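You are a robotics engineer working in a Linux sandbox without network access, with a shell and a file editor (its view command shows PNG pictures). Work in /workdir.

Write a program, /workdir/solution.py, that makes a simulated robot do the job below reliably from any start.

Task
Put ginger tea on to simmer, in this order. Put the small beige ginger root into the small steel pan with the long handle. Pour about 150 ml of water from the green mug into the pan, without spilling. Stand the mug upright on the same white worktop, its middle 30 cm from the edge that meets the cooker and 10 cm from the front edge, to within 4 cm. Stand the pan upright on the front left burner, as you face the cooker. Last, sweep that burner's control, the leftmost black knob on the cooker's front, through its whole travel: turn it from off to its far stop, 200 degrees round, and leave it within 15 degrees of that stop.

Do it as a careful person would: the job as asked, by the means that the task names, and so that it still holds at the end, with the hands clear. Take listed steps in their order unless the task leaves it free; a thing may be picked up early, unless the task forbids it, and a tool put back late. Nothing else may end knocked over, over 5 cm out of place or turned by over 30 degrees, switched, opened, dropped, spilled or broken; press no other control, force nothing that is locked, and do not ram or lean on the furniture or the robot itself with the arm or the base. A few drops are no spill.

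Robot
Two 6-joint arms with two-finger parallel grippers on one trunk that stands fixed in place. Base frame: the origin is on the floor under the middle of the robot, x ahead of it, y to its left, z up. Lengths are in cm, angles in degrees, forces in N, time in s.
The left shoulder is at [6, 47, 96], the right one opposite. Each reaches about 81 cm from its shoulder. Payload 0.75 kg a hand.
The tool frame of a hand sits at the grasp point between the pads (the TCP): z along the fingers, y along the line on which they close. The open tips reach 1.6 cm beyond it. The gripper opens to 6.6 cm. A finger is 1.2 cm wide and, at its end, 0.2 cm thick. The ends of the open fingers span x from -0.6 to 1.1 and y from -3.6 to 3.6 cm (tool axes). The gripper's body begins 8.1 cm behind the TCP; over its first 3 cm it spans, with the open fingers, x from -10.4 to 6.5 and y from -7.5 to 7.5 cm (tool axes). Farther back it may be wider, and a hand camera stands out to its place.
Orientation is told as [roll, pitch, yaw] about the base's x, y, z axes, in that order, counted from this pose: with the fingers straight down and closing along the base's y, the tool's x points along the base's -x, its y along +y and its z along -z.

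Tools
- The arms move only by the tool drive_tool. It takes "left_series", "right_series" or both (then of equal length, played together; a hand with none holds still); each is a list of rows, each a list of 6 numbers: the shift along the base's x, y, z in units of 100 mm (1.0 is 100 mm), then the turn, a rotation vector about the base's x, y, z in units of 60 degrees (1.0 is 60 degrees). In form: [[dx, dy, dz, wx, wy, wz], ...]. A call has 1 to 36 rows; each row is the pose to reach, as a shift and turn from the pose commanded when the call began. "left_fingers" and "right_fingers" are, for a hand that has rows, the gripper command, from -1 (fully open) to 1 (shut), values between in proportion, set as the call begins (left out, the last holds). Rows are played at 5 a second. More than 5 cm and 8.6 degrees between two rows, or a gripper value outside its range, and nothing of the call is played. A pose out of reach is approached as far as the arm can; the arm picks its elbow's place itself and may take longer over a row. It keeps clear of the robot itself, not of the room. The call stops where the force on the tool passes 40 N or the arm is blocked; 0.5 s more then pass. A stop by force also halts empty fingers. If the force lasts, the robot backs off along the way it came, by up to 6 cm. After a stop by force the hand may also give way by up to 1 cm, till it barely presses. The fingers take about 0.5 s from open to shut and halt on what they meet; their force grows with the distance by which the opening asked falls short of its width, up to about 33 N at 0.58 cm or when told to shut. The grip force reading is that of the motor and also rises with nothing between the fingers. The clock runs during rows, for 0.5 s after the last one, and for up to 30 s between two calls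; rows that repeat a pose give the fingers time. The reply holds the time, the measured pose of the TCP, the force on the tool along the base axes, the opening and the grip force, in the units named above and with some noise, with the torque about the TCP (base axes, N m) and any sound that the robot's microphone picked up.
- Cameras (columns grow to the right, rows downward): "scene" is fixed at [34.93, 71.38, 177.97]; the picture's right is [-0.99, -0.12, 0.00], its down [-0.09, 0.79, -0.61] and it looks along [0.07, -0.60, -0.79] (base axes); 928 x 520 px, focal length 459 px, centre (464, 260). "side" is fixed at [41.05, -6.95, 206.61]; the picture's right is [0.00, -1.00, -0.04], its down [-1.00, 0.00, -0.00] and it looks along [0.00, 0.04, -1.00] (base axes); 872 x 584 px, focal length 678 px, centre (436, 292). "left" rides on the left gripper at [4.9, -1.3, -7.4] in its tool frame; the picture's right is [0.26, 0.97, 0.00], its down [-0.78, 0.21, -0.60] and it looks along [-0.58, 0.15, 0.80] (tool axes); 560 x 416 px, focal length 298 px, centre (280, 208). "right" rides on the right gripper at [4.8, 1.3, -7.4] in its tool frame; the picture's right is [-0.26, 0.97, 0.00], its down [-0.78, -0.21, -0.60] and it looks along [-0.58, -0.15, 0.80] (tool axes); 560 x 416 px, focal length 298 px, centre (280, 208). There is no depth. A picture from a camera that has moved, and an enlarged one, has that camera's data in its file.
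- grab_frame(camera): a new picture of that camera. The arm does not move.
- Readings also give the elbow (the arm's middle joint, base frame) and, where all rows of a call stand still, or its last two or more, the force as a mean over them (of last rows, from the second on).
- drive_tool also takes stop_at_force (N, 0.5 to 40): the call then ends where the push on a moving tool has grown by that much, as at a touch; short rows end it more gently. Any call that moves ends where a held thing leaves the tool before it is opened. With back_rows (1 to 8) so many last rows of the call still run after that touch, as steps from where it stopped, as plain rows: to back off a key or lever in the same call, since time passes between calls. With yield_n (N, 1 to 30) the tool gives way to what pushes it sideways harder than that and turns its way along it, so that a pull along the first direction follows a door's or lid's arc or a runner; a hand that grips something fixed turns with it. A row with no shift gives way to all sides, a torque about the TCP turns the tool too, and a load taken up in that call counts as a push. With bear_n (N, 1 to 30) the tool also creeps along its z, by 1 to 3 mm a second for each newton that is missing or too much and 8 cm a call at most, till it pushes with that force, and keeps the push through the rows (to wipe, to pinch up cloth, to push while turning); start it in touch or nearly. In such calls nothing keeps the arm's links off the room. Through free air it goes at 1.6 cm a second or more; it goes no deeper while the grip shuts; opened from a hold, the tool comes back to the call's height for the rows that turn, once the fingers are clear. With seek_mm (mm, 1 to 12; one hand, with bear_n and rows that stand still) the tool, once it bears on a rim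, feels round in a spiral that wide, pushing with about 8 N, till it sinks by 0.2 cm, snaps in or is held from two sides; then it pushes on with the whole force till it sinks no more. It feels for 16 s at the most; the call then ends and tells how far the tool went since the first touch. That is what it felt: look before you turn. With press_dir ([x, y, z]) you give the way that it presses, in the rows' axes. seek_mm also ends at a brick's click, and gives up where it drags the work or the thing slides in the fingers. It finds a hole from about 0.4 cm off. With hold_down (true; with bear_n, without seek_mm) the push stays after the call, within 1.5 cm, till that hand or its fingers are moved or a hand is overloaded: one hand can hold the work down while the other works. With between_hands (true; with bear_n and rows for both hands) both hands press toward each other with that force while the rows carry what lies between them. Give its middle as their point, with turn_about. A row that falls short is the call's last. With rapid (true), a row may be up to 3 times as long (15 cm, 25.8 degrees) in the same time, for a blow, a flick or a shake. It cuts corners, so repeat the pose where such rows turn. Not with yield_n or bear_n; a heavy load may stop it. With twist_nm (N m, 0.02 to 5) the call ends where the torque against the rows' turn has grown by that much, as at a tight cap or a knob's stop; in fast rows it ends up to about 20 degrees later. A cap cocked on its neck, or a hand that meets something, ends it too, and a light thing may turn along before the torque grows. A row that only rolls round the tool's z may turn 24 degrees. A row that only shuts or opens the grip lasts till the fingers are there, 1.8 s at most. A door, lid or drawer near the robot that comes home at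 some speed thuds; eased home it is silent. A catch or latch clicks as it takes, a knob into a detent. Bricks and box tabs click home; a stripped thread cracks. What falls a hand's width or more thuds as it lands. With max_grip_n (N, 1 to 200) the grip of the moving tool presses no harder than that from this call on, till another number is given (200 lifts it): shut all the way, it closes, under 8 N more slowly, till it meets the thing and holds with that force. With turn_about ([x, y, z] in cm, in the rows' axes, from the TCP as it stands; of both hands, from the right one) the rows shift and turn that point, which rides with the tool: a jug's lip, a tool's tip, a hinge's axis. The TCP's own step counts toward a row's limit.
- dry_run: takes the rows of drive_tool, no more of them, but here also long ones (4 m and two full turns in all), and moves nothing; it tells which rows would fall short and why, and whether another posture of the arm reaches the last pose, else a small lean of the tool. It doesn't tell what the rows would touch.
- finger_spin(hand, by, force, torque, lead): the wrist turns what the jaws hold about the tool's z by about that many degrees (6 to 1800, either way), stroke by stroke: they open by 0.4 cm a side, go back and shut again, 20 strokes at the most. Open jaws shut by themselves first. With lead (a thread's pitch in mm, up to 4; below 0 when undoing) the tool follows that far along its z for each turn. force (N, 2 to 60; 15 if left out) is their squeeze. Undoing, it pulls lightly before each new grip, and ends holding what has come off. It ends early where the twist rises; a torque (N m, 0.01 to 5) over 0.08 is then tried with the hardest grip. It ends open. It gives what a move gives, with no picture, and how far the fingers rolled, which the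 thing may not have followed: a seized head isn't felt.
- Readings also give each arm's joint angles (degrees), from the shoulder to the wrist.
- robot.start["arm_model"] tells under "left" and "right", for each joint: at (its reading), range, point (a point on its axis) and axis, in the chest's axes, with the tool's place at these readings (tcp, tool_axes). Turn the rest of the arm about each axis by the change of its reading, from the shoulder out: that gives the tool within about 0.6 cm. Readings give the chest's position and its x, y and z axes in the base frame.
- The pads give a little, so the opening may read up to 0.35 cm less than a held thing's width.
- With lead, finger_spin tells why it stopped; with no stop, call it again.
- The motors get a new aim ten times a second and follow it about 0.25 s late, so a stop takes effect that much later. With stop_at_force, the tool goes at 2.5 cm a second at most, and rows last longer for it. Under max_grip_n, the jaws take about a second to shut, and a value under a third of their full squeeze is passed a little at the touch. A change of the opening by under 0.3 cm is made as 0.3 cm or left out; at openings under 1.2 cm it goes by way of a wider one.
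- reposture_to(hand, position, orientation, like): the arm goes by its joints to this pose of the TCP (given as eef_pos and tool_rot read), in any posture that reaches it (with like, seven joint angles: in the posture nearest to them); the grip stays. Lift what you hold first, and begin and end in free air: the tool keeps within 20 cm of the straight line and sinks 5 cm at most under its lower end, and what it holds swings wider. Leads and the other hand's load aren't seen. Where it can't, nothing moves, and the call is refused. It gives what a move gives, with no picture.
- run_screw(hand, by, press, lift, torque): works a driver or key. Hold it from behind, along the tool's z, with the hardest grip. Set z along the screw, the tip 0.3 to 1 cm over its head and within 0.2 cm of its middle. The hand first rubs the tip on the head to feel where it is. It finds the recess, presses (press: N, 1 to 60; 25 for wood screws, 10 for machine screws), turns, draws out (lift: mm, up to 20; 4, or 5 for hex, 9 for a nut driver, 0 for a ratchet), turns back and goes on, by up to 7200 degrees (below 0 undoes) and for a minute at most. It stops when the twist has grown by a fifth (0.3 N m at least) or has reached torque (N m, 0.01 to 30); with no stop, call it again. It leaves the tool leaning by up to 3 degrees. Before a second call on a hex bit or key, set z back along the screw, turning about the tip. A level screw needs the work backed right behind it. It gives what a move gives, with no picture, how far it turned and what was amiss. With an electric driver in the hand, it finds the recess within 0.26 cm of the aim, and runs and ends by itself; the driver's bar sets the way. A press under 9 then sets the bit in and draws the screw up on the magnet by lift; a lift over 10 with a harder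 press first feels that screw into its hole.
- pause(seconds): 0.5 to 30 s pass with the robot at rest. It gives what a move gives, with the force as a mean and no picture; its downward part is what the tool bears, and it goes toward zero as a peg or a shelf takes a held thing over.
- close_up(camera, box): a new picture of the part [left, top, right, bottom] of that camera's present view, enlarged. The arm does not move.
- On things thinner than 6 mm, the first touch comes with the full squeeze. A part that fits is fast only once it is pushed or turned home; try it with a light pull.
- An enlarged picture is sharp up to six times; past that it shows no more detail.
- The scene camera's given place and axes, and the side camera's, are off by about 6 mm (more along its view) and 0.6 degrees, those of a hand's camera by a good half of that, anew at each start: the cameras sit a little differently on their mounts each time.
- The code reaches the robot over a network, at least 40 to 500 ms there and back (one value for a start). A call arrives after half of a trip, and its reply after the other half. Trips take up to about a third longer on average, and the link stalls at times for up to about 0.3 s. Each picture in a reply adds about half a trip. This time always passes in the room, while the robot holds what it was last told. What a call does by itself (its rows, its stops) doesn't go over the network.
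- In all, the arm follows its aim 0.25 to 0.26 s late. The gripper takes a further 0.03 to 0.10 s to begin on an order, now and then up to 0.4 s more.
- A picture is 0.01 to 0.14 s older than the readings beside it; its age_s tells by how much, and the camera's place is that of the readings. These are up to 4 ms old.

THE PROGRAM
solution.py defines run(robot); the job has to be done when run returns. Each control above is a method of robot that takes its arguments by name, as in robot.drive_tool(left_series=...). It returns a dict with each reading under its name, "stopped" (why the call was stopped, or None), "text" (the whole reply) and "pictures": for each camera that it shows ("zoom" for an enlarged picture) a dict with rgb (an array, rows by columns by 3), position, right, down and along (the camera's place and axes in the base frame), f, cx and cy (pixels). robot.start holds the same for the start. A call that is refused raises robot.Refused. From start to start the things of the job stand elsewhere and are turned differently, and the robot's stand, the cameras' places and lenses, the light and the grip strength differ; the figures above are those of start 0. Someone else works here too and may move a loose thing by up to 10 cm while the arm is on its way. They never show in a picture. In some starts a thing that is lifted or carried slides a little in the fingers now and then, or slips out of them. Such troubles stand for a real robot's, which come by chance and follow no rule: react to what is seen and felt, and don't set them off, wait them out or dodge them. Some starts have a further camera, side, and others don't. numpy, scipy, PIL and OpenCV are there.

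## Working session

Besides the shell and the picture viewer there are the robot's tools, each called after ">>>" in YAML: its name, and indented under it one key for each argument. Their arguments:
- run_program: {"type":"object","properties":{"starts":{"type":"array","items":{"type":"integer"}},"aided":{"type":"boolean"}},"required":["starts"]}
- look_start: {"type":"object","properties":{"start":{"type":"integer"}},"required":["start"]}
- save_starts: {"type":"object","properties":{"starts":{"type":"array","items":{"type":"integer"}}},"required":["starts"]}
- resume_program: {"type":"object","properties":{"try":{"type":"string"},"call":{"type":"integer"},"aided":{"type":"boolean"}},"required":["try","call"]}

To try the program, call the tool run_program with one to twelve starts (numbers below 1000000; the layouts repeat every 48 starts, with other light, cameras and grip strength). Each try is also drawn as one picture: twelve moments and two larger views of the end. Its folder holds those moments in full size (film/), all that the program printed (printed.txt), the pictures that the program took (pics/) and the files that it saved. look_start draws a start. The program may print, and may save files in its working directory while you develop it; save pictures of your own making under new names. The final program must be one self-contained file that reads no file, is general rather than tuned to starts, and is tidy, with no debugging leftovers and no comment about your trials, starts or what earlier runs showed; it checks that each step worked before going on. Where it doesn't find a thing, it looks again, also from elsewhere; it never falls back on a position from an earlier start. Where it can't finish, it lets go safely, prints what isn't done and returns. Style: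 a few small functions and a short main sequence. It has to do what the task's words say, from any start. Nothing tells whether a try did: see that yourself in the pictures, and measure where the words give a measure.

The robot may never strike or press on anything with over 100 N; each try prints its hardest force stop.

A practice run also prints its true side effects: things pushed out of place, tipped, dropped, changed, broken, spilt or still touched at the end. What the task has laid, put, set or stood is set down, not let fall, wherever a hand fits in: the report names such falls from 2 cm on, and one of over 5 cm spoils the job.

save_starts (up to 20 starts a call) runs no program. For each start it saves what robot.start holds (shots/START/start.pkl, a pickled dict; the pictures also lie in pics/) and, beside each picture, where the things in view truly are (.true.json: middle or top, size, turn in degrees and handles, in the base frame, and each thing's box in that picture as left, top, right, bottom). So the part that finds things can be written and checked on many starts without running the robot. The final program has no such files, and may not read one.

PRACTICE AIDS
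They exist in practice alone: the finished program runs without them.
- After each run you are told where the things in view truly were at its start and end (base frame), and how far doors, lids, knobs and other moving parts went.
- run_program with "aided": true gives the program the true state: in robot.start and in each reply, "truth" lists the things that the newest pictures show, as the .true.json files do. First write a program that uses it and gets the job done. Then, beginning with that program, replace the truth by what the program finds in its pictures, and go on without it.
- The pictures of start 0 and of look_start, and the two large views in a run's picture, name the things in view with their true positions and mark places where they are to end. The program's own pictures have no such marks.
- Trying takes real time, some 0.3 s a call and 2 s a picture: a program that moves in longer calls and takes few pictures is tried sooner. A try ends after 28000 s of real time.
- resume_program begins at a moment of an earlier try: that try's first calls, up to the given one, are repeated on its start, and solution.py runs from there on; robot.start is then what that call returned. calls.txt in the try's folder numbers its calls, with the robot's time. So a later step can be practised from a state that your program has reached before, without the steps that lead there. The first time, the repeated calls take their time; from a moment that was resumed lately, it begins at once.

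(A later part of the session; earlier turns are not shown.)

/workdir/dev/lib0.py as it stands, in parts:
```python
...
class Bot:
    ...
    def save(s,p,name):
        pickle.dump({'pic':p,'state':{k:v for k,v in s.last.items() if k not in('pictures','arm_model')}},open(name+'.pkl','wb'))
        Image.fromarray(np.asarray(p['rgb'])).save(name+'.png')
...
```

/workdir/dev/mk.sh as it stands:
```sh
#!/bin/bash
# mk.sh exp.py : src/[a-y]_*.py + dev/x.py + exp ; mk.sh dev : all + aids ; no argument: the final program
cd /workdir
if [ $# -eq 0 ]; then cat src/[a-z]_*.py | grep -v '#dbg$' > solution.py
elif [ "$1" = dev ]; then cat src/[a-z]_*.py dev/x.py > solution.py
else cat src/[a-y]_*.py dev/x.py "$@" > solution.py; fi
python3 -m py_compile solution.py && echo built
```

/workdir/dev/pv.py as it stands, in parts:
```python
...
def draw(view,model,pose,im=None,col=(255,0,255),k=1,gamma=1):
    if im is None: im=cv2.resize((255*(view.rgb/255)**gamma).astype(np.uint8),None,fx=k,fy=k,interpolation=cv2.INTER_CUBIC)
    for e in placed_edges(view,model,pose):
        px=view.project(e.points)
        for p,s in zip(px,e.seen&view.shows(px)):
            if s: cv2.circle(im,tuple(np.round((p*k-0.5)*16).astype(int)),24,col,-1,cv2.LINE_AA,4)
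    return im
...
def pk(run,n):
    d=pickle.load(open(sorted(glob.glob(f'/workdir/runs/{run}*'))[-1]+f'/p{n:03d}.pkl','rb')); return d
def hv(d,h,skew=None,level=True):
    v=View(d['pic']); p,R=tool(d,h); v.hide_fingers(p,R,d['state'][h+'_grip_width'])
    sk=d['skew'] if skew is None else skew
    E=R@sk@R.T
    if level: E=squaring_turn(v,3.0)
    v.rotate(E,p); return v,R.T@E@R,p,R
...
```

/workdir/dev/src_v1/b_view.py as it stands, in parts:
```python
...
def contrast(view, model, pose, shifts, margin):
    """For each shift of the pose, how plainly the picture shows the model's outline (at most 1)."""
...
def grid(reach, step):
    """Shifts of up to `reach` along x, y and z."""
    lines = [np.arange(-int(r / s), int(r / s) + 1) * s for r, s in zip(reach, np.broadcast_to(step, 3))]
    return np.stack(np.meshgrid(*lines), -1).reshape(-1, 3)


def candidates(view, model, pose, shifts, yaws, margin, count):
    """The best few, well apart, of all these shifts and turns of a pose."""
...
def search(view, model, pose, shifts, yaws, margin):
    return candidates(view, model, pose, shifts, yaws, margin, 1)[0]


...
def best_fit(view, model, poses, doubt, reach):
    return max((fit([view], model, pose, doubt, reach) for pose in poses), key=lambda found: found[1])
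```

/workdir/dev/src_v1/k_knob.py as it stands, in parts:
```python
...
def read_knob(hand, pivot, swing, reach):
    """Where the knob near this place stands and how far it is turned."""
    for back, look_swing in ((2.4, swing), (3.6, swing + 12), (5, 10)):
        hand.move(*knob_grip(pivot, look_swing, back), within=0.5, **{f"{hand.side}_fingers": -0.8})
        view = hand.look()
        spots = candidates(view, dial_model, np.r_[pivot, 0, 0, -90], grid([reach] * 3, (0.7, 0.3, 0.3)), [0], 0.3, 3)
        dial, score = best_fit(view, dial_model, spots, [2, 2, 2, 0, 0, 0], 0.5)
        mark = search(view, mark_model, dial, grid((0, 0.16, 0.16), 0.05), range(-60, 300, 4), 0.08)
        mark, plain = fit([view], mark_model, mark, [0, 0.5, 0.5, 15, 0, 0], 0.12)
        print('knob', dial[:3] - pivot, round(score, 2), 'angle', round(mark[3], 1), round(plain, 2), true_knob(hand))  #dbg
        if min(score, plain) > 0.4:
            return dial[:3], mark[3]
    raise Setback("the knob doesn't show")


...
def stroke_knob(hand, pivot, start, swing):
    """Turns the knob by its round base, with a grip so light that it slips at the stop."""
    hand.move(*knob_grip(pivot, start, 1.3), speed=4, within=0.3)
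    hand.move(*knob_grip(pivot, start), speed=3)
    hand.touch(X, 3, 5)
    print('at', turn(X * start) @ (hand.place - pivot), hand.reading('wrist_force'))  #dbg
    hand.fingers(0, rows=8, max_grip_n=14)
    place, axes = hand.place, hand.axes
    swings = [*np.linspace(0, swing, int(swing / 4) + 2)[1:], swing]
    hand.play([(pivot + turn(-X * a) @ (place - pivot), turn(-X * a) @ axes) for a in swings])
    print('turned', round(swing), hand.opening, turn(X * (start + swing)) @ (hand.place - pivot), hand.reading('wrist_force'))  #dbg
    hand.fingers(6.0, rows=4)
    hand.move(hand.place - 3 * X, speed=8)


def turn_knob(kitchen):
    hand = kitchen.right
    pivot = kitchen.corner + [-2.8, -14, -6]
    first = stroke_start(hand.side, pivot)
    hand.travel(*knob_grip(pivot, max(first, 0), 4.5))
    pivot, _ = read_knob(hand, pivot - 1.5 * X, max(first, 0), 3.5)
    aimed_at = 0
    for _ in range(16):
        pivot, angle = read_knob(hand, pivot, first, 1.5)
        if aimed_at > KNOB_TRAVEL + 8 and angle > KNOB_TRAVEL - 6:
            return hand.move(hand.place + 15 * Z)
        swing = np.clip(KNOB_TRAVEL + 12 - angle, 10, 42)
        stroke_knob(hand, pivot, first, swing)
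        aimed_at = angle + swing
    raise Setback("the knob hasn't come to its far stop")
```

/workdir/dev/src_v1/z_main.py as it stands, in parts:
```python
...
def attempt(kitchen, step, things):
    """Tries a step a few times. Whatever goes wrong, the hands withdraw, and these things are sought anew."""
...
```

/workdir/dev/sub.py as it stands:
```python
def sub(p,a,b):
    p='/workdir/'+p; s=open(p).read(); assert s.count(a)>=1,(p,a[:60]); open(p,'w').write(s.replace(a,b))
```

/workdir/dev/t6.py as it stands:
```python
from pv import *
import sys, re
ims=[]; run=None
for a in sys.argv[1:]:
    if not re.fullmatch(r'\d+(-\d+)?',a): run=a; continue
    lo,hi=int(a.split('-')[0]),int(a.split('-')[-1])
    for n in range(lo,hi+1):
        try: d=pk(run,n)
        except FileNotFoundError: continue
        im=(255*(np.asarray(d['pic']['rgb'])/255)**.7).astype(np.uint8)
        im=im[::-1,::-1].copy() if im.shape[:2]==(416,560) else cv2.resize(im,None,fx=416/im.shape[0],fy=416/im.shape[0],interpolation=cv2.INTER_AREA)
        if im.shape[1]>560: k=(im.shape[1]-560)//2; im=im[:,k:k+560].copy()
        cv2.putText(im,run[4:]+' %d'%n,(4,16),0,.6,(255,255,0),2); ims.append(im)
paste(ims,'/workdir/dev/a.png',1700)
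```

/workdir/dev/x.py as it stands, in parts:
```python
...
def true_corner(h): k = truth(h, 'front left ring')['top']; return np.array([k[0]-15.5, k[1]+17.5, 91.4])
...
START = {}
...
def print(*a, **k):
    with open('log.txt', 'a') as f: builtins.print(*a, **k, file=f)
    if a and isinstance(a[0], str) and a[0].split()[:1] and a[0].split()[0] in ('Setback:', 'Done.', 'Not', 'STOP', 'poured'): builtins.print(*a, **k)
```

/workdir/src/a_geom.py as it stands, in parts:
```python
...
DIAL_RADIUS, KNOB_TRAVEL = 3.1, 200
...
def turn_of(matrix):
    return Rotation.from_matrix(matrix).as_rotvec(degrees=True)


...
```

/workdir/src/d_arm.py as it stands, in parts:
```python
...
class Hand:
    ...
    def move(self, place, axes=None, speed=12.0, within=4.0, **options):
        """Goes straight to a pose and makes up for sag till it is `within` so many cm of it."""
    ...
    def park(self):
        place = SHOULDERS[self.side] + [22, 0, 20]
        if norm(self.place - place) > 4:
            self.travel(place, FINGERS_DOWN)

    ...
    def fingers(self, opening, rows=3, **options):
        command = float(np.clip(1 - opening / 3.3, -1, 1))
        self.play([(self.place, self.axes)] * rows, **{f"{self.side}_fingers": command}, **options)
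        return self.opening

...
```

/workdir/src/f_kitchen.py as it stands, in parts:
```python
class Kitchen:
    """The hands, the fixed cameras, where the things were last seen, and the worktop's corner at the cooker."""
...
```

```bash
cd /workdir; for s in 4815 4821 4833 4805; do echo == $s; grep -E "^(knob|at \[|turned|STOP)" runs/082_start$s/log.txt | cut -c1-100; done; echo; head -30 runs/082_start4816/log.txt | cut -c1-150
```

```text
== 4815
knob [ 0.71  0.54 -0.74] 0.98 angle -0.2 0.87 None
knob [-0.22 -0.16 -0.1 ] 0.93 angle 0.1 0.81 None
at [-1.97 -0.08  0.14] [ -3.5 -11.7   6.2]
turned 42 5.74 [-1.67 -0.1   0.15] [ -0.2 -16.6   4.6]
knob [ 0.01 -0.   -0.05] 0.92 angle 41.0 0.86 None
at [-1.87 -0.01  0.77] [ -4.7 -10.    3.2]
turned 42 5.93 [-1.57 -0.06  0.81] [  0.3 -17.2   2.4]
knob [0.04 0.   0.21] 0.97 angle 85.0 0.83 None
at [-1.86  0.06  0.51] [-5.1 -7.7 -5.5]
turned 42 5.93 [-1.57  0.    0.57] [  2.5 -17.3  -3.7]
knob [-0.01 -0.   -0.05] 0.97 angle 128.6 0.78 None
at [-2.   -0.04  0.63] [-3.7 -7.6 -0.3]
turned 42 5.95 [-1.64 -0.01  0.7 ] [  1.9 -13.8   0.3]
knob [0.03 0.   0.09] 0.95 angle 171.7 0.74 None
at [-2.24 -0.13  0.35] [-3.4 -3.6 -5.7]
STOP stopped in row 6 (right hand): the held thing left the tool; the commanded 
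turned 40 3.89 [-2.28 -0.31  0.98] [-1.2  0.5  0.4]
knob [-0.07  0.   -0.2 ] 0.96 angle 184.4 0.81 None
at [-2.01 -0.    0.32] [ -3.4 -11.6   4.5]
STOP stopped in row 8 (right hand): the held thing left the tool; the commanded 
turned 28 3.46 [-2.2  -0.01 -0.03] [ 1.2 -1.7  0. ]
knob [ 0.03  0.05 -0.  ] 0.94 angle 195.2 0.79 None
== 4821
knob [1.39 0.51 0.4 ] 0.98 angle 0.1 0.83 None
knob [-0.15 -0.04 -0.24] 0.98 angle -0.1 0.91 None
at [-2.05  0.09  0.16] [ -6.3 -10.9   2.9]
turned 42 5.87 [-1.89  0.07  0.31] [ -5.  -17.2   4.1]
knob [-0.    0.    0.15] 0.96 angle 40.8 0.84 None
at [-2.24  0.51  0.73] [-11.5 -12.9   3.5]
turned 42 3.95 [-2.17  0.11  0.7 ] [-10.4 -23.1   2.1]
knob [ 0.03 -0.01 -0.05] 0.97 angle 78.7 0.83 None
at [-1.78  0.    0.69] [-8.7 -8.7  1.1]
turned 42 5.95 [-1.64  0.07  0.88] [ -4.1 -13.8   0.6]
knob [-0.07 -0.   -0.29] 0.97 angle 115.3 0.81 None
at [-2.29 -0.41  0.12] [ -9.6 -11.5   5.2]
turned 42 4.56 [-2.18 -0.43  0.21] [ -7.7 -16.7   6. ]
knob [0.03 0.04 0.31] 0.99 angle 159.4 0.71 None
at [-2.28  0.52  0.66] [-12.5 -12.1  -0.1]
STOP stopped in row 8 (right hand): the held thing left the tool; the commanded 
turned 42 3.94 [-2.19 -0.04  0.66] [0.3 1.  2.4]
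knob [-0.   -0.03 -0.2 ] 0.98 angle 181.2 0.85 None
at [-2.12  0.02  0.25] [ -6.2 -10.3   3.4]
turned 31 5.22 [-2.18  0.06 -0.24] [ -4.2 -12.2   0.3]
knob [ 0.01 -0.    0.12] 0.99 angle 196.6 0.82 None
== 4833
knob [ 1.91 -0.94 -0.18] 0.97 angle -0.3 0.78 None
knob [-0.31  0.45 -0.15] 0.99 angle 0.2 0.87 None
at [-2.03  0.34  0.65] [-8.3 -9.3  3.7]
turned 42 5.89 [-1.71 -0.2   0.85] [ -6.1 -23.3   8. ]
knob [-0.06 -0.05 -0.2 ] 0.95 angle 39.5 0.93 None
at [-2.59 -0.21  0.07] [ -6.9 -12.    5.2]
STOP stopped in row 3 (right hand): the held thing left the tool; the commanded 
turned 42 3.51 [-2.51  0.15  0.3 ] [-1.3  5.9  1.7]
knob [0.06 0.   0.51] 0.96 angle 45.7 0.94 None
at [-2.01  0.25  0.6 ] [-10.2 -10.   -1.1]
turned 42 5.93 [-1.63 -0.08  0.9 ] [ -4.2 -21.8   1.1]
knob [-0.01 -0.06 -0.48] 0.98 angle 86.4 0.84 None
at [-2.61 -0.42  0.12] [-7.  -9.   4.9]
turned 42 3.67 [-2.32 -0.15  0.28] [ -2.7 -10.   12.5]
knob [-0.    0.1   0.15] 0.98 angle 117.8 0.77 None
at [-2.02  0.33  0.5 ] [-7.7 -4.9 -3.2]
turned 42 5.93 [-1.66 -0.21  0.79] [ -4.9 -22.2   1.7]
knob [ 0.03 -0.05  0.18] 0.95 angle 163.2 0.54 None
at [-2.01  0.3   0.58] [-10.2 -10.3  -0.5]
turned 42 5.93 [-1.7  -0.13  0.86] [ -4.5 -20.2   1.5]
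knob [ 0.03 -0.01 -0.17] 0.96 angle 195.4 0.63 None
at [-2.53  0.14  0.22] [ -7.7 -11.1   4.1]
STOP stopped in row 3 (right hand): the held thing left the tool; the commanded 
turned 17 3.35 [-2.69  0.14  0.1 ] [ -0.8 -14.5  -1.1]
knob [-0.03 -0.03  0.07] 0.96 angle 195.8 0.59 None
== 4805
knob [ 2.23 -0.   -0.41] 0.99 angle -0.1 0.56 None
knob [-0.14  0.27  0.15] 0.99 angle 0.0 0.48 None
at [-2.27  0.26  0.48] [-8.3 -5.  -1.2]
turned 42 3.63 [-2.2  -0.62  0.29] [ -9.7 -30.    4.9]
knob [ 0.03 -0.02  0.1 ] 0.95 angle 51.0 0.57 None
at [-2.25  0.22  0.47] [-7.4 -1.8 -2.4]
turned 42 3.81 [-2.22 -0.61  0.26] [ -8.7 -29.3   1.7]
knob [-0.   -0.01 -0.07] 0.98 angle 95.2 0.57 None
at [-1.73 -0.2   0.42] [-3.3 -3.4 -4.3]
turned 42 5.85 [-1.69 -0.6   0.23] [ -3.5 -21.6  -0.4]
knob [-0.01 -0.02 -0.03] 0.98 angle 141.9 0.55 None
at [-1.74 -0.29  0.54] [-2.9 -4.1 -2.5]
turned 42 5.88 [-1.68 -0.58  0.35] [ -2.7 -20.2   0.1]
knob [-0.01  0.04 -0.04] 0.99 angle 179.6 0.48 None
at [-1.73 -0.28  0.54] [-4.5 -6.1 -2.6]
turned 32 5.85 [-1.75 -0.56  0.34] [ -2.5 -21.8  -0.3]
knob [-0.02  0.02  0.08] 0.98 angle 196.8 0.51 None

corner [(array([32.03,  0.46]), 0.95), (array([31.7 ,  1.59]), 0.85)] [ 1.75 -0.92 -4.17]
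locate [('ginger', array([ 33.94,   5.29,  91.4 , 115.41]), 0.58), ('mug', array([ 40.57,  21.73,  91.4 , 151.27]), 0.45), ('pan', array([  57.18,   1
inspect ginger [ 33.7    6.08  91.54 115.88] 0.63 [ 1.6  -1.15 -4.54]
near [ 33.66   5.94  91.5  115.51] 0.62 [ 1.52 -2.39 -4.95]
at ginger [ 0.1  -0.08  0.22] [ 2.5 -2.9  6.8] [-0.17 -0.   -0.98]
touched [ 0.09 -0.12 -0.52] [ 2.5 -4.5  6.2]
gripped [ 0.12 -0.12 -0.6 ] 2.5
inspect pan [  68.57   26.6    91.13 -125.14] 0.26 [-0.12 -2.45 -4.75]
Setback: the pan doesn't show from near by
over [ 0.21 -0.08  1.89] [ 3.4 -5.3  6.3]
further [0.1  0.04 0.  ] [ 1.3 -0.2  9.5]
locate [('mug', array([ 40.64,  21.58,  91.4 , 151.17]), 0.43), ('pan', array([  57.26,   17.49,   91.4 , -125.22]), 0.64)]
inspect pan [  56.79   18.27   91.8  -125.22] 0.62 [ 0.97 -1.55 -4.48]
ginger area 0.0
locate [('ginger', array([ 34.05,   5.59,  91.4 , 118.96]), 0.5)]
inspect ginger [ 33.77   6.3   91.72 117.95] 0.57 [ 1.68 -1.28 -4.49]
near [ 33.76   6.19  91.74 117.33] 0.53 [ 1.68 -2.54 -4.96]
at ginger [-0.05 -0.   -0.37] [ 0.5 -1.4  2.7] [-0.17  0.   -0.98]
touched [-0.08  0.06 -0.74] [ 2.6 -5.1  5.8]
gripped [-0.06  0.08 -0.81] 2.56
STOP stopped in row 6 (left hand): the held thing left the tool; the commanded p
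Setback: the ginger isn't between the fingers
locate [('mug', array([ 40.51,  21.72,  91.4 , 151.45]), 0.44), ('pan', array([  57.11,   17.59,   91.4 , -125.2 ]), 0.65)]
inspect pan [  56.81   18.24   91.84 -125.2 ] 0.64 [ 1.09 -1.59 -4.47]
ginger area 0.0
locate [('ginger', array([ 34.05,   4.77,  91.4 , 113.27]), 0.46)]
inspect ginger [ 33.57   5.92  91.74 109.1 ] 0.59 [ 1.53 -1.2  -4.51]
near [ 33.56   5.82  91.76 107.79] 0.51 [ 1.28 -2.35 -4.86]
at ginger [-0.02 -0.1   0.  ] [ 2.3 -3.5  6.1] [-0.17 -0.   -0.98]
touched [-0.06 -0.06 -0.73] [ 3.3 -2.4  6.4]
```

```bash
cd /workdir; cat > dev/t43.py <<'EOF'
import glob,re,numpy as np
rows=[]
for f in sorted(glob.glob('runs/0[5-8]*_start*/log.txt')):
    L=[l for l in open(f) if l.startswith(('knob','at [','turned','STOP'))]
    ang=None;cur=None
    for l in L:
        if l.startswith('knob'):
            a=float(re.search(r'angle (\S+)',l).group(1))
            if cur and 'sw' in cur: rows.append((cur['x'],cur['y'],cur['z'],cur['w'],cur['sw'],cur['stop'],ang,a-ang))
            ang=a;cur=None
        elif l.startswith('at ['):
            x,y,z=map(float,re.search(r'\[(.*?)\]',l).group(1).split());cur=dict(x=x,y=y,z=z,stop=0)
        elif l.startswith('STOP') and cur: cur['stop']=1
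        elif l.startswith('turned') and cur:
            p=l.split();cur['sw']=float(p[1]);cur['w']=float(p[2])
R=np.array(rows);print(len(R))
mid=R[R[:,6]+R[:,4]<195]
for lo,hi in((0,3),(3,4.3),(4.3,5.6),(5.6,7)):
    s=mid[(mid[:,3]>=lo)&(mid[:,3]<hi)]
    if len(s):print('w',lo,hi,len(s),'stop',s[:,5].mean().round(2),'adv',np.percentile(s[:,7]/s[:,4],[5,25,50,95]).round(2),'x',s[:,0].mean().round(2))
end=R[R[:,6]+R[:,4]>205]
for lo,hi in((0,3),(3,4.3),(4.3,5.6),(5.6,7)):
    s=end[(end[:,3]>=lo)&(end[:,3]<hi)]
    if len(s):print('end w',lo,hi,len(s),'stop',s[:,5].mean().round(2),'final',np.percentile(s[:,7]+s[:,6],[0,10,50,100]).round(1))
EOF
python3 dev/t43.py; grep -n -A14 "^def dial_model" src/c_models.py; ls runs/082_start4816/*.pkl | head -12
```

```text
280
w 3 4.3 132 stop 0.21 adv [0.25 0.79 0.9  1.07] x -2.19
w 4.3 5.6 18 stop 0.0 adv [0.76 0.86 0.94 1.05] x -2.05
w 5.6 7 59 stop 0.0 adv [0.89 0.96 1.   1.08] x -1.95
end w 3 4.3 34 stop 0.38 final [172.2 194.  198.3 199.9]
end w 4.3 5.6 6 stop 0.17 final [171.9 184.1 197.4 199.1]
end w 5.6 7 14 stop 0.0 final [190.9 195.3 197.2 200.1]
99:def dial_model(eye):
100-    """The dial plate of a cooker knob; z is the knob's axis, x is up. Its foot is lost against a dark gap."""
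101-    around = heading(np.linspace(-140, 140, 41))
102-    return [curve_edge(DIAL_RADIUS * around + 0.2 * Z, -around, eye, "dark")]
103-
104-
105-def mark_model(eye):
106-    """The yellow mark on a knob's bar."""
107-    line = np.linspace(0.6, 1.6, 12)[:, None] * X + 2.9 * Z
108-    return [curve_edge(line + 0.14 * s * Y, -s * Y, eye, "tan") for s in (1, -1)]
109-
110-
111-# ---------------------------------------------------------------- keeping clear
112-
113-def block(xs, ys, zs):
runs/082_start4816/p003.pkl
runs/082_start4816/p004.pkl
runs/082_start4816/p007.pkl
runs/082_start4816/p010.pkl
runs/082_start4816/p011.pkl
runs/082_start4816/p014.pkl
runs/082_start4816/p017.pkl
runs/082_start4816/p027.pkl
runs/082_start4816/p041.pkl
runs/082_start4816/p042.pkl
runs/082_start4816/p045.pkl
runs/082_start4816/p048.pkl
```

```bash
cd /workdir/dev; cat > ed.py <<'EOF'
from sub import sub
sub('src/k_knob.py','''_fingers": -0.8})''','''_fingers": -1})''')
sub('src/k_knob.py','''    hand.fingers(6.0, rows=4)
''','''    hand.fingers(6.6, rows=4)
''')
sub('src/k_knob.py','''    aimed_at = 0
    for _ in range(16):
        pivot, angle = read_knob(hand, pivot, first, 1.5)
        if aimed_at > KNOB_TRAVEL + 8 and angle > KNOB_TRAVEL - 6:
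            return hand.move(hand.place + 15 * Z)
        swing = np.clip(KNOB_TRAVEL + 12 - angle, 10, 42)
        stroke_knob(hand, pivot, first, swing)
        aimed_at = angle + swing
''','''    before = 0
    for _ in range(16):
        pivot, angle = read_knob(hand, pivot, first, 1.5)
        if KNOB_TRAVEL - 7 < angle < before + 2:
            return hand.move(hand.place + 15 * Z)
        stroke_knob(hand, pivot, first, np.clip(KNOB_TRAVEL + 12 - angle, 14, 42))
        before = angle
''')
sub('src/k_knob.py','''def turn_knob(kitchen):
''','''def turn_knob(kitchen):
    """The knob is at its stop when it reads so and a further stroke turns it no more."""
''')
EOF
python3 ed.py; cat > e37.py <<'EOF'

def run(robot):
    START.update(robot.start)
    kitchen = Kitchen(robot)
    kitchen.park()
    kitchen.corner = true_corner(kitchen.left) + [0.4, 0.3, 0]
    builtins.print(attempt(kitchen, turn_knob, ()))
EOF
cd ..; dev/mk.sh src/z_main.py dev/e37.py; python3 dev/t6.py 082_start4816 27-27
```

```text
built
```

>>> run_program:
  starts: [4815,4821,4833,0]
  aided: true

```text
start 4815: the program ran to its end; ended at 123 s after 68 calls; force stops 0; side effects: none; picture: runs/083_start4815/film.png
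truly, at the start (base frame, cm): ginger root middle [34.8, 8.1, 92.4], turned 94.0 degrees; milk pan middle [51.9, 11.9, 96.3], turned -125.0 degrees; mug middle [38.4, 22.9, 96.1], turned 150.0 degrees; left worktop top [44.0, 33.0, 91.4], turned -90.0 degrees; front left ring top [46.5, -16.5, 94.6], turned -90.0 degrees; front left knob middle [26.8, -12.9, 85.3], turned to 0.0 degrees (shut 0.0, open 200.0); burner cap middle [46.5, -57.5, 92.7], turned -90.0 degrees; back right knob middle [26.8, -50.0, 85.3], turned to 0.0 degrees (shut 0.0, open 200.0); front right knob middle [26.8, -61.1, 85.3], turned to 0.0 degrees (shut 0.0, open 200.0); right hob grate middle [58.2, -54.6, 92.7], turned -90.0 degrees; back left knob middle [26.8, -24.0, 85.3], turned to 0.0 degrees (shut 0.0, open 200.0); pink gerbera middle [71.2, 8.6, 115.6], turned -90.0 degrees; burner cap middle [46.5, -16.5, 92.7], turned -90.0 degrees; pink gerbera middle [71.4, 13.8, 115.3], turned -90.0 degrees; apple middle [65.5, 25.2, 97.5], turned -104.0 degrees; left hob grate middle [58.2, -19.4, 92.7], turned -90.0 degrees
truly, at the end (base frame, cm): ginger root middle [34.8, 8.1, 92.4], turned 94.0 degrees; milk pan middle [51.9, 11.9, 96.3], turned -125.0 degrees; mug middle [38.4, 22.9, 96.1], turned 150.0 degrees; left worktop top [44.0, 33.0, 91.4], turned -90.0 degrees; front left ring top [46.5, -16.5, 94.6], turned -90.0 degrees; front left knob middle [26.8, -12.9, 85.3], turned to 200.0 degrees (shut 0.0, open 200.0); back left knob middle [26.8, -24.0, 85.3], turned to 0.0 degrees (shut 0.0, open 200.0); burner cap middle [46.5, -16.5, 92.7], turned -90.0 degrees; left hob grate middle [58.2, -19.4, 92.7], turned -90.0 degrees; orange middle [64.9, 39.8, 98.0], turned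 -54.0 degrees
truly, parts that move: front left knob turns from 0 (shut) to 200 (open) degrees: 0 at the start, 0 to 200 on the way, 200 at the end; back right knob turns from 0 (shut) to 200 (open) degrees: 0 at the start, 0 to 0 on the way, 0 at the end; front right knob turns from 0 (shut) to 200 (open) degrees: 0 at the start, 0 to 0 on the way, 0 at the end; back left knob turns from 0 (shut) to 200 (open) degrees: 0 at the start, 0 to 0 on the way, 0 at the end; oven door turns from 0 (shut) to 88 (open) degrees: -0 at the start, -0 to -0 on the way, -0 at the end
True

start 4821: the program ran to its end; ended at 127 s after 73 calls; force stops 0; side effects: none; picture: runs/083_start4821/film.png
truly, at the start (base frame, cm): ginger root middle [38.3, 11.3, 92.4], turned -90.0 degrees; milk pan middle [56.9, 16.9, 96.3], turned -125.0 degrees; mug middle [43.4, 27.9, 96.1], turned 150.0 degrees; left worktop top [49.0, 38.0, 91.4], turned -90.0 degrees; front left ring top [51.5, -11.5, 94.6], turned -90.0 degrees; front left knob middle [31.8, -7.9, 85.3], turned to 0.0 degrees (shut 0.0, open 200.0); back right knob middle [31.8, -45.0, 85.3], turned to 0.0 degrees (shut 0.0, open 200.0); front right knob middle [31.8, -56.1, 85.3], turned to 0.0 degrees (shut 0.0, open 200.0); burner cap middle [51.5, -52.5, 92.7], turned -90.0 degrees; right hob grate middle [63.2, -49.6, 92.7], turned -90.0 degrees; back left knob middle [31.8, -19.0, 85.3], turned to 0.0 degrees (shut 0.0, open 200.0)
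truly, at the end (base frame, cm): ginger root middle [38.3, 11.3, 92.4], turned -90.0 degrees; milk pan middle [56.9, 16.9, 96.3], turned -125.0 degrees; mug middle [43.4, 27.9, 96.1], turned 150.0 degrees; left worktop top [49.0, 38.0, 91.4], turned -90.0 degrees; front left ring top [51.5, -11.5, 94.6], turned -90.0 degrees; front left knob middle [31.8, -7.9, 85.3], turned to 200.0 degrees (shut 0.0, open 200.0); back left knob middle [31.8, -19.0, 85.3], turned to 0.0 degrees (shut 0.0, open 200.0); burner cap middle [51.5, -11.5, 92.7], turned -90.0 degrees; left hob grate middle [63.2, -14.4, 92.7], turned -90.0 degrees; back right knob middle [31.8, -45.0, 85.3], turned to 0.0 degrees (shut 0.0, open 200.0)
truly, parts that move: front left knob turns from 0 (shut) to 200 (open) degrees: 0 at the start, 0 to 200 on the way, 200 at the end; back right knob turns from 0 (shut) to 200 (open) degrees: 0 at the start, 0 to 0 on the way, 0 at the end; front right knob turns from 0 (shut) to 200 (open) degrees: 0 at the start, 0 to 0 on the way, 0 at the end; back left knob turns from 0 (shut) to 200 (open) degrees: 0 at the start, 0 to 0 on the way, 0 at the end; oven door turns from 0 (shut) to 88 (open) degrees: -0 at the start, -0 to -0 on the way, -0 at the end
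STOP stopped in row 3 (right hand): the held thing left the tool; the commanded 
True

start 4833: the program ran to its end; ended at 139 s after 86 calls; force stops 0; side effects: none; picture: runs/083_start4833/film.png
truly, at the start (base frame, cm): ginger root middle [32.8, 9.2, 92.4], turned 88.0 degrees; milk pan middle [51.9, 11.9, 96.3], turned -125.0 degrees; mug middle [38.4, 22.9, 96.1], turned 150.0 degrees; left worktop top [44.0, 33.0, 91.4], turned -90.0 degrees; front left ring top [46.5, -16.5, 94.6], turned -90.0 degrees; front left knob middle [26.8, -12.9, 85.3], turned to 0.0 degrees (shut 0.0, open 200.0); burner cap middle [46.5, -57.5, 92.7], turned -90.0 degrees; back right knob middle [26.8, -50.0, 85.3], turned to 0.0 degrees (shut 0.0, open 200.0); front right knob middle [26.8, -61.1, 85.3], turned to 0.0 degrees (shut 0.0, open 200.0); right hob grate middle [58.2, -54.6, 92.7], turned -90.0 degrees; back left knob middle [26.8, -24.0, 85.3], turned to 0.0 degrees (shut 0.0, open 200.0); burner cap middle [46.5, -16.5, 92.7], turned -90.0 degrees; pink gerbera middle [71.2, 8.6, 115.6], turned -90.0 degrees; left hob grate middle [58.2, -19.4, 92.7], turned -90.0 degrees; pink gerbera middle [71.4, 13.8, 115.3], turned -90.0 degrees
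truly, at the end (base frame, cm): ginger root middle [32.8, 9.2, 92.4], turned 88.0 degrees; milk pan middle [51.9, 11.9, 96.3], turned -125.0 degrees; mug middle [38.4, 22.9, 96.1], turned 150.0 degrees; left worktop top [44.0, 33.0, 91.4], turned -90.0 degrees; front left ring top [46.5, -16.5, 94.6], turned -90.0 degrees; front left knob middle [26.8, -12.9, 85.3], turned to 199.9 degrees (shut 0.0, open 200.0); back left knob middle [26.8, -24.0, 85.3], turned to 0.0 degrees (shut 0.0, open 200.0); burner cap middle [46.5, -16.5, 92.7], turned -90.0 degrees; left hob grate middle [58.2, -19.4, 92.7], turned -90.0 degrees; back right knob middle [26.8, -50.0, 85.3], turned to 0.0 degrees (shut 0.0, open 200.0); orange middle [64.9, 39.8, 98.0], turned -54.0 degrees
truly, parts that move: front left knob turns from 0 (shut) to 200 (open) degrees: 0 at the start, 0 to 200 on the way, 199.9 at the end; back right knob turns from 0 (shut) to 200 (open) degrees: 0 at the start, 0 to 0 on the way, 0 at the end; front right knob turns from 0 (shut) to 200 (open) degrees: 0 at the start, 0 to 0 on the way, 0 at the end; back left knob turns from 0 (shut) to 200 (open) degrees: 0 at the start, 0 to 0 on the way, 0 at the end; oven door turns from 0 (shut) to 88 (open) degrees: -0 at the start, -0 to -0 on the way, -0 at the end
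STOP stopped in row 10 (right hand): the held thing left the tool; the commanded
STOP stopped in row 3 (right hand): the held thing left the tool; the commanded 
True

start 0: the program ran to its end; ended at 141 s after 69 calls; force stops 0; side effects: none; picture: runs/083_start0/film.png
truly, at the start (base frame, cm): ginger root middle [43.6, 0.8, 92.4], turned -80.0 degrees; milk pan middle [61.9, 1.9, 96.3], turned -125.0 degrees; mug middle [48.4, 12.9, 96.1], turned 150.0 degrees; left worktop top [54.0, 23.0, 91.4], turned -90.0 degrees; front left ring top [56.5, -26.5, 94.6], turned -90.0 degrees; front left knob middle [36.8, -22.9, 85.3], turned to 0.0 degrees (shut 0.0, open 200.0); back right knob middle [36.8, -60.0, 85.3], turned to 0.0 degrees (shut 0.0, open 200.0); back left knob middle [36.8, -34.0, 85.3], turned to 0.0 degrees (shut 0.0, open 200.0); front right knob middle [36.8, -71.1, 85.3], turned to 0.0 degrees (shut 0.0, open 200.0); burner cap middle [56.5, -67.5, 92.7], turned -90.0 degrees; burner cap middle [56.5, -26.5, 92.7], turned -90.0 degrees
truly, at the end (base frame, cm): ginger root middle [43.6, 0.8, 92.4], turned -80.0 degrees; milk pan middle [61.9, 1.9, 96.3], turned -125.0 degrees; mug middle [48.4, 12.9, 96.1], turned 150.0 degrees; left worktop top [54.0, 23.0, 91.4], turned -90.0 degrees; front left ring top [56.5, -26.5, 94.6], turned -90.0 degrees; front left knob middle [36.8, -22.9, 85.3], turned to 200.0 degrees (shut 0.0, open 200.0); back left knob middle [36.8, -34.0, 85.3], turned to 0.0 degrees (shut 0.0, open 200.0); burner cap middle [56.5, -26.5, 92.7], turned -90.0 degrees; left hob grate middle [68.2, -29.4, 92.7], turned -90.0 degrees; back right knob middle [36.8, -60.0, 85.3], turned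 to 0.0 degrees (shut 0.0, open 200.0)
truly, parts that move: front left knob turns from 0 (shut) to 200 (open) degrees: 0 at the start, 0 to 200 on the way, 200 at the end; back right knob turns from 0 (shut) to 200 (open) degrees: 0 at the start, 0 to 0 on the way, 0 at the end; back left knob turns from 0 (shut) to 200 (open) degrees: 0 at the start, 0 to 0 on the way, 0 at the end; front right knob turns from 0 (shut) to 200 (open) degrees: 0 at the start, 0 to 0 on the way, 0 at the end; oven door turns from 0 (shut) to 88 (open) degrees: -0 at the start, -0 to -0 on the way, -0 at the end
True
```

View /workdir/dev/a.png

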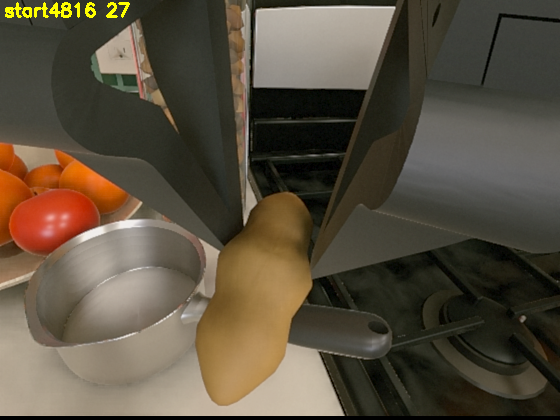

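```bash
cd /workdir; for s in 4815 4821 4833 0; do echo == $s; grep -E "^(knob|turned|STOP)" runs/083_start$s/log.txt | awk '/^knob/{printf "%s | ", $(NF-2)} /^turned/{printf "sw%s w%s ", $2,$3} /^STOP/{printf "SLIP "}'; echo; done; cat dev/pv.py | head -60; grep -n -A22 "^def candidates" src/b_view.py; grep -n -A16 "^def pan_bowl" src/c_models.py
```

```text
== 4815
0.88 | 0.8 | sw42 w5.93 0.87 | sw42 w5.93 0.75 | sw42 w5.9 0.75 | sw42 w5.9 0.82 | sw42 w6.0 0.74 | sw14 w5.93 0.83 | 
== 4821
0.69 | 0.74 | SLIP sw42 w3.65 0.71 | sw42 w5.95 0.63 | sw42 w4.06 0.68 | sw42 w5.94 0.51 | sw40 w5.94 0.64 | sw15 w5.94 0.8 | 
== 4833
0.77 | 0.82 | sw42 w5.89 0.83 | SLIP sw42 w3.08 0.85 | sw42 w5.85 0.76 | sw42 w5.89 0.74 | sw42 w5.89 0.63 | sw29 w5.81 0.63 | SLIP sw16 w3.47 0.65 | 
== 0
0.77 | 0.75 | sw42 w5.94 0.76 | sw42 w5.94 0.69 | sw42 w3.87 0.73 | sw42 w3.69 0.65 | sw42 w5.97 0.74 | sw14 w5.67 0.76 | 
import sys; sys.path.insert(0,'/workdir/dev')
from common import *
import common
for f in sorted(glob.glob('/workdir/src/[a-y]_*.py')): exec(compile(open(f).read(),f,'exec'))
def draw(view,model,pose,im=None,col=(255,0,255),k=1,gamma=1):
    if im is None: im=cv2.resize((255*(view.rgb/255)**gamma).astype(np.uint8),None,fx=k,fy=k,interpolation=cv2.INTER_CUBIC)
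    for e in placed_edges(view,model,pose):
        px=view.project(e.points)
        for p,s in zip(px,e.seen&view.shows(px)):
            if s: cv2.circle(im,tuple(np.round((p*k-0.5)*16).astype(int)),24,col,-1,cv2.LINE_AA,4)
    return im
def crop(im,view,P,r,k=1,size=None):
    u,v=view.project(np.asarray(P,float))*k; s=int(r*view.scale(np.asarray(P,float))*k)
    out=cv2.getRectSubPix(im,(2*s,2*s),(float(u),float(v)))
    return cv2.resize(out,(size,size),interpolation=cv2.INTER_AREA) if size else out
def handview(d,h,doubt=3.0):
    v=View(d['pic']); p,R=tool(d,h); v.hide_fingers(p,R,d['state'][h+'_grip_width'])
    E=squaring_turn(v,doubt); v.rotate(E,p); return v,E,p,R
def truemug(t): return np.r_[np.array(t['centre'][:2])-1.9*az(t['yaw'])[:2],t['foot_top_z'][0],t['yaw'],0,0]
def truepan(t): return np.r_[np.array(t['handles'][0][:2])-16.0*az(t['yaw'])[:2],t['foot_top_z'][0],t['yaw'],0,0]
def pk(run,n):
    d=pickle.load(open(sorted(glob.glob(f'/workdir/runs/{run}*'))[-1]+f'/p{n:03d}.pkl','rb')); return d
def hv(d,h,skew=None,level=True):
    v=View(d['pic']); p,R=tool(d,h); v.hide_fingers(p,R,d['state'][h+'_grip_width'])
    sk=d['skew'] if skew is None else skew
    E=R@sk@R.T
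    if level: E=squaring_turn(v,3.0)
    v.rotate(E,p); return v,R.T@E@R,p,R
def tr(d,name): return th(d['state']['truth'],name)
196:def candidates(view, model, pose, shifts, yaws, margin, count):
197-    """The best few, well apart, of all these shifts and turns of a pose."""
198-    poses = [pose + np.r_[0, 0, 0, yaw, 0, 0] for yaw in yaws]
199-    scores = np.array([contrast(view, model, p, shifts, margin) for p in poses])
200-    found = []
201-    for _ in range(count):
202-        i, j = np.unravel_index(scores.argmax(), scores.shape)
203-        found.append(poses[i] + np.r_[shifts[j], 0, 0, 0])
204-        scores[:, norm(shifts - shifts[j]) < 1.5] = -1
205-    return found
206-
207-
208-def search(view, model, pose, shifts, yaws, margin):
209-    return candidates(view, model, pose, shifts, yaws, margin, 1)[0]
210-
211-
212-def edge_offsets(view, edge, reach):
213-    """How far inward of each point of an edge the picture has a step, and how clear that is."""
214-    offsets = np.linspace(-1.5, 1.5, 31) * reach
215-    pixels = view.project(edge.points[:, None] + offsets[:, None] * edge.inward[:, None])
216-    profile = view.read(edge.quality.strip("~"), pixels)
217-    width = np.clip(1.0 / np.median(view.scale(edge.points)) / (0.1 * reach), 1.2, 4)
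218-    rise = ndimage.gaussian_filter1d(profile, width, order=1, mode="nearest") * width * 2.5
62:def pan_bowl(eye, spout=0.0):
63-    angles = np.linspace(-180, 180, 48, endpoint=False)
64-    spout = spout * np.exp(-((angles + 90) / 17) ** 2)
65-    rim = (PAN_RADIUS + spout)[:, None] * heading(angles) + PAN_HEIGHT * Z
66-    far = heading(bearing(eye) + 180 + np.linspace(-70, 70, 16))
67-    floor = 6.1 * far + 0.5 * Z
68-    at_rim = floor + (eye - floor) * (PAN_HEIGHT - 0.5) / max(eye[2] - 0.5, 0.1)
69-    return [curve_edge(rim, -heading(angles), eye, "~dark"),
70-            curve_edge(floor, Z, eye, "~dark", norm(at_rim[:, :2]) < 6)]
71-
72-
73-def pan_model(eye):
74-    return pan_handle(eye) + pan_bowl(eye, spout=0.85)
75-
76-
77-def ginger_model(eye):
78-    around = heading(np.linspace(0, 360, 28, endpoint=False))
```

```bash
cd /workdir; cat > dev/t44.py <<'EOF'
from pv import *
np.set_printoptions(precision=2,suppress=True)
d=pk('082_start4816',27)
v,sk,p,R=hv(d,'left')
print(turn_of(sk))
near=np.r_[57.18,17.5,91.4,-125,0,0]
ims=[]
for zr in (0,1,2):
    sh=grid((11,11,zr),(0.345,0.345,1))
    sp=candidates(v,pan_bowl,near,sh,[0],0.3,6)
    print(zr,[ (s[:3].round(1).tolist(), round(float(contrast(v,pan_bowl,s,np.zeros((1,3)),0.3)[0]),2)) for s in sp])
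    pose,score=best_fit(v,pan_bowl,sp,[2,2,1,0,0,0],0.6); print(pose,score)
im=draw(v,pan_bowl,pose,k=2); im=draw(v,pan_bowl,near,im,(0,255,0),k=2)
im[cv2.resize(v.hidden,None,fx=2,fy=2)>0]//=2
Image.fromarray(im[300:,:700]).save('/workdir/dev/a.png')
EOF
cd dev; python3 t44.py; grep -h "^inspect pan" ../runs/08[02]_start*/log.txt | awk '{print}' | cut -c1-70 | sed -n 1,4p; for f in ../runs/0{75,76,80,82}_start*/log.txt; do grep -m1 "^inspect pan" $f | sed 's/.*\] \([0-9.]*\) \[.*/\1/' | tr '\n' ' '; done
```

```text
[-0.12 -2.45 -4.75]
0 [([57.5, 18.9, 91.4], 0.29), ([67.9, 26.5, 91.4], 0.22), ([67.5, 28.2, 91.4], 0.2), ([58.9, 19.6, 91.4], 0.22), ([58.2, 17.5, 91.4], 0.21), ([67.9, 24.1, 91.4], 0.19)]
[  56.94   18.39   92.31 -125.      0.      0.  ] 0.34886852375573396
1 [([57.2, 18.2, 92.4], 0.3), ([58.9, 18.5, 90.4], 0.24), ([67.9, 26.1, 92.4], 0.19), ([67.9, 23.4, 92.4], 0.23), ([60.3, 19.9, 90.4], 0.23), ([67.9, 27.5, 91.4], 0.22)]
[  56.78   18.17   92.82 -125.      0.      0.  ] 0.35405649036660625
2 [([57.2, 18.2, 92.4], 0.3), ([55.8, 18.2, 93.4], 0.29), ([58.9, 18.5, 90.4], 0.24), ([67.9, 26.1, 92.4], 0.19), ([67.9, 23.4, 92.4], 0.23), ([65.5, 25.8, 93.4], 0.21)]
[  56.37   18.29   93.03 -125.      0.      0.  ] 0.3989143120160927
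inspect pan [  65.73    7.78   92.04 -124.98] 0.49 [-2.48  0.02  1.02]
inspect pan [  65.57    7.71   91.77 -124.98] 0.57 [-2.22  1.53  1.06]
inspect pan [  66.3     6.96   91.85 -127.91] 0.65 [-0.52 -0.66 -0.21]
inspect pan [  66.16    7.12   92.43 -127.97] 0.58 [ 1.    0.35 -0.08]
0.57 0.47 0.51 0.63 0.54 0.58 0.37 0.56 0.56 0.7 0.57 0.58 0.49 0.54 0.53 0.59 0.57 0.54 0.52 0.46 0.48 0.56 0.26 0.39 0.38 0.51 0.4 0.42 0.56 0.59 
```

View /workdir/dev/a.png

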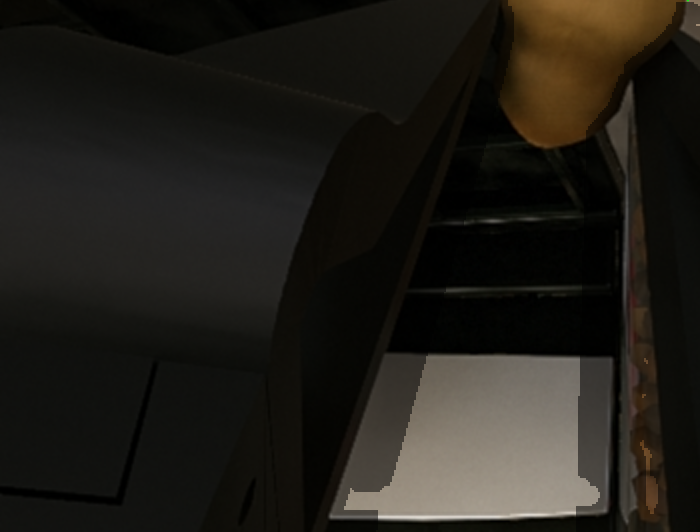

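```bash
cd /workdir/dev; sed -i 's/^Image.fromarray.*/Image.fromarray(im[::-1,::-1][330:,:700].copy()).save("\/workdir\/dev\/a.png")/' t44.py; python3 t44.py >/dev/null; sed -n 160,252p ../src/b_view.py
```

```text
    at = np.linspace(0, length[-1], 48, endpoint=False)
    outline = np.column_stack([np.interp(at, length, column) for column in points[corners].T])
    return curve_edge(outline, points.mean(0) - outline, eye, quality)


def resample(table, count):
    table = np.array(table, float)
    at = np.linspace(0, len(table) - 1, count)
    return np.column_stack([np.interp(at, np.arange(len(table)), column) for column in table.T])


def placed_edges(view, model, pose):
    axes = axes_of(pose)
    return [Edge(pose[:3] + e.points @ axes.T, e.inward @ axes.T, e.seen, e.quality)
            for e in model((view.eye - pose[:3]) @ axes)]


def contrast(view, model, pose, shifts, margin):
    """For each shift of the pose, how plainly the picture shows the model's outline (at most 1)."""
    total, count, expected = 0, 0, 0
    for edge in placed_edges(view, model, pose):
        points, step = edge.points[edge.seen] + shifts[:, None], margin * edge.inward[edge.seen]
        inner, outer = view.project(points + step), view.project(points - step)
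        rise = view.read(edge.quality.strip("~"), inner) - view.read(edge.quality.strip("~"), outer)
        rise = 0.5 * np.tanh(np.abs(rise) * 3) if "~" in edge.quality else np.tanh(rise * 1.5)
        shown = view.shows(inner) & view.shows(outer)
        total, count, expected = total + (rise * shown).sum(1), count + shown.sum(1), expected + len(edge.seen)
    return total / np.maximum(0.5 * (count + expected), 1)


def grid(reach, step):
    """Shifts of up to `reach` along x, y and z."""
    lines = [np.arange(-int(r / s), int(r / s) + 1) * s for r, s in zip(reach, np.broadcast_to(step, 3))]
    return np.stack(np.meshgrid(*lines), -1).reshape(-1, 3)


def candidates(view, model, pose, shifts, yaws, margin, count):
    """The best few, well apart, of all these shifts and turns of a pose."""
    poses = [pose + np.r_[0, 0, 0, yaw, 0, 0] for yaw in yaws]
    scores = np.array([contrast(view, model, p, shifts, margin) for p in poses])
    found = []
    for _ in range(count):
        i, j = np.unravel_index(scores.argmax(), scores.shape)
        found.append(poses[i] + np.r_[shifts[j], 0, 0, 0])
        scores[:, norm(shifts - shifts[j]) < 1.5] = -1
    return found


def search(view, model, pose, shifts, yaws, margin):
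    return candidates(view, model, pose, shifts, yaws, margin, 1)[0]


def edge_offsets(view, edge, reach):
    """How far inward of each point of an edge the picture has a step, and how clear that is."""
    offsets = np.linspace(-1.5, 1.5, 31) * reach
    pixels = view.project(edge.points[:, None] + offsets[:, None] * edge.inward[:, None])
    profile = view.read(edge.quality.strip("~"), pixels)
    width = np.clip(1.0 / np.median(view.scale(edge.points)) / (0.1 * reach), 1.2, 4)
    rise = ndimage.gaussian_filter1d(profile, width, order=1, mode="nearest") * width * 2.5
    rise = np.abs(rise) if "~" in edge.quality else rise
    peak = (rise * np.exp(-0.5 * (offsets / reach) ** 2))[:, 2:-2].argmax(1) + 2
    before, at, after = (rise[np.arange(len(peak)), peak + k] for k in (-1, 0, 1))
    exact = peak + np.clip(0.5 * (after - before) / np.maximum(2 * at - before - after, 1e-6), -1, 1)
    clear = np.clip((at - 0.05) / 0.15, 0, 1)
    return (exact - 15) * 0.1 * reach, clear, edge.seen & view.shows(pixels[:, 10:21]).all(1)


def fit(views, model, pose, doubt, reach=0.8):
    """Settles a pose on the edges in the views. Gives it with the share of the outline that agrees."""
    start, doubt = np.array(pose, float), np.array(doubt, float)
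    pose, free = start.copy(), np.flatnonzero(doubt)
    for reach in reach * np.array([1, 1, 0.7, 0.5, 0.35, 0.25, 0.25]):
        slopes, misses, weights, counted, seen = [], [], [], [], 0
        spins = np.radians([turn_of(axes_of(pose + 0.01 * step) @ axes_of(pose).T) * 100 for step in np.eye(6)[3:]])
        for view in views:
            for edge in placed_edges(view, model, pose):
                near = max(reach, 2 / np.median(view.scale(edge.points)))
                miss, clear, shown = edge_offsets(view, edge, near)
                slopes.append(np.c_[edge.inward, np.cross(edge.points - pose[:3], edge.inward) @ spins.T][:, free])
                misses.append(miss)
                weights.append(clear * shown / (1 + (2 * miss / near) ** 2) ** 2)
                counted.append(shown)
                seen += edge.seen.sum()
        slope, miss, weight = np.vstack(slopes), np.concatenate(misses), np.concatenate(weights)
        weighted, prior = slope.T * weight / 0.15 ** 2, 1 / doubt[free] ** 2
        pose[free] += np.linalg.solve(weighted @ slope + np.diag(prior),
                                      weighted @ miss - prior * (pose - start)[free])
    return pose, weight.sum() / max(np.concatenate(counted).sum(), 0.5 * seen)


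def best_fit(view, model, poses, doubt, reach):
    return max((fit([view], model, pose, doubt, reach) for pose in poses), key=lambda found: found[1])
```

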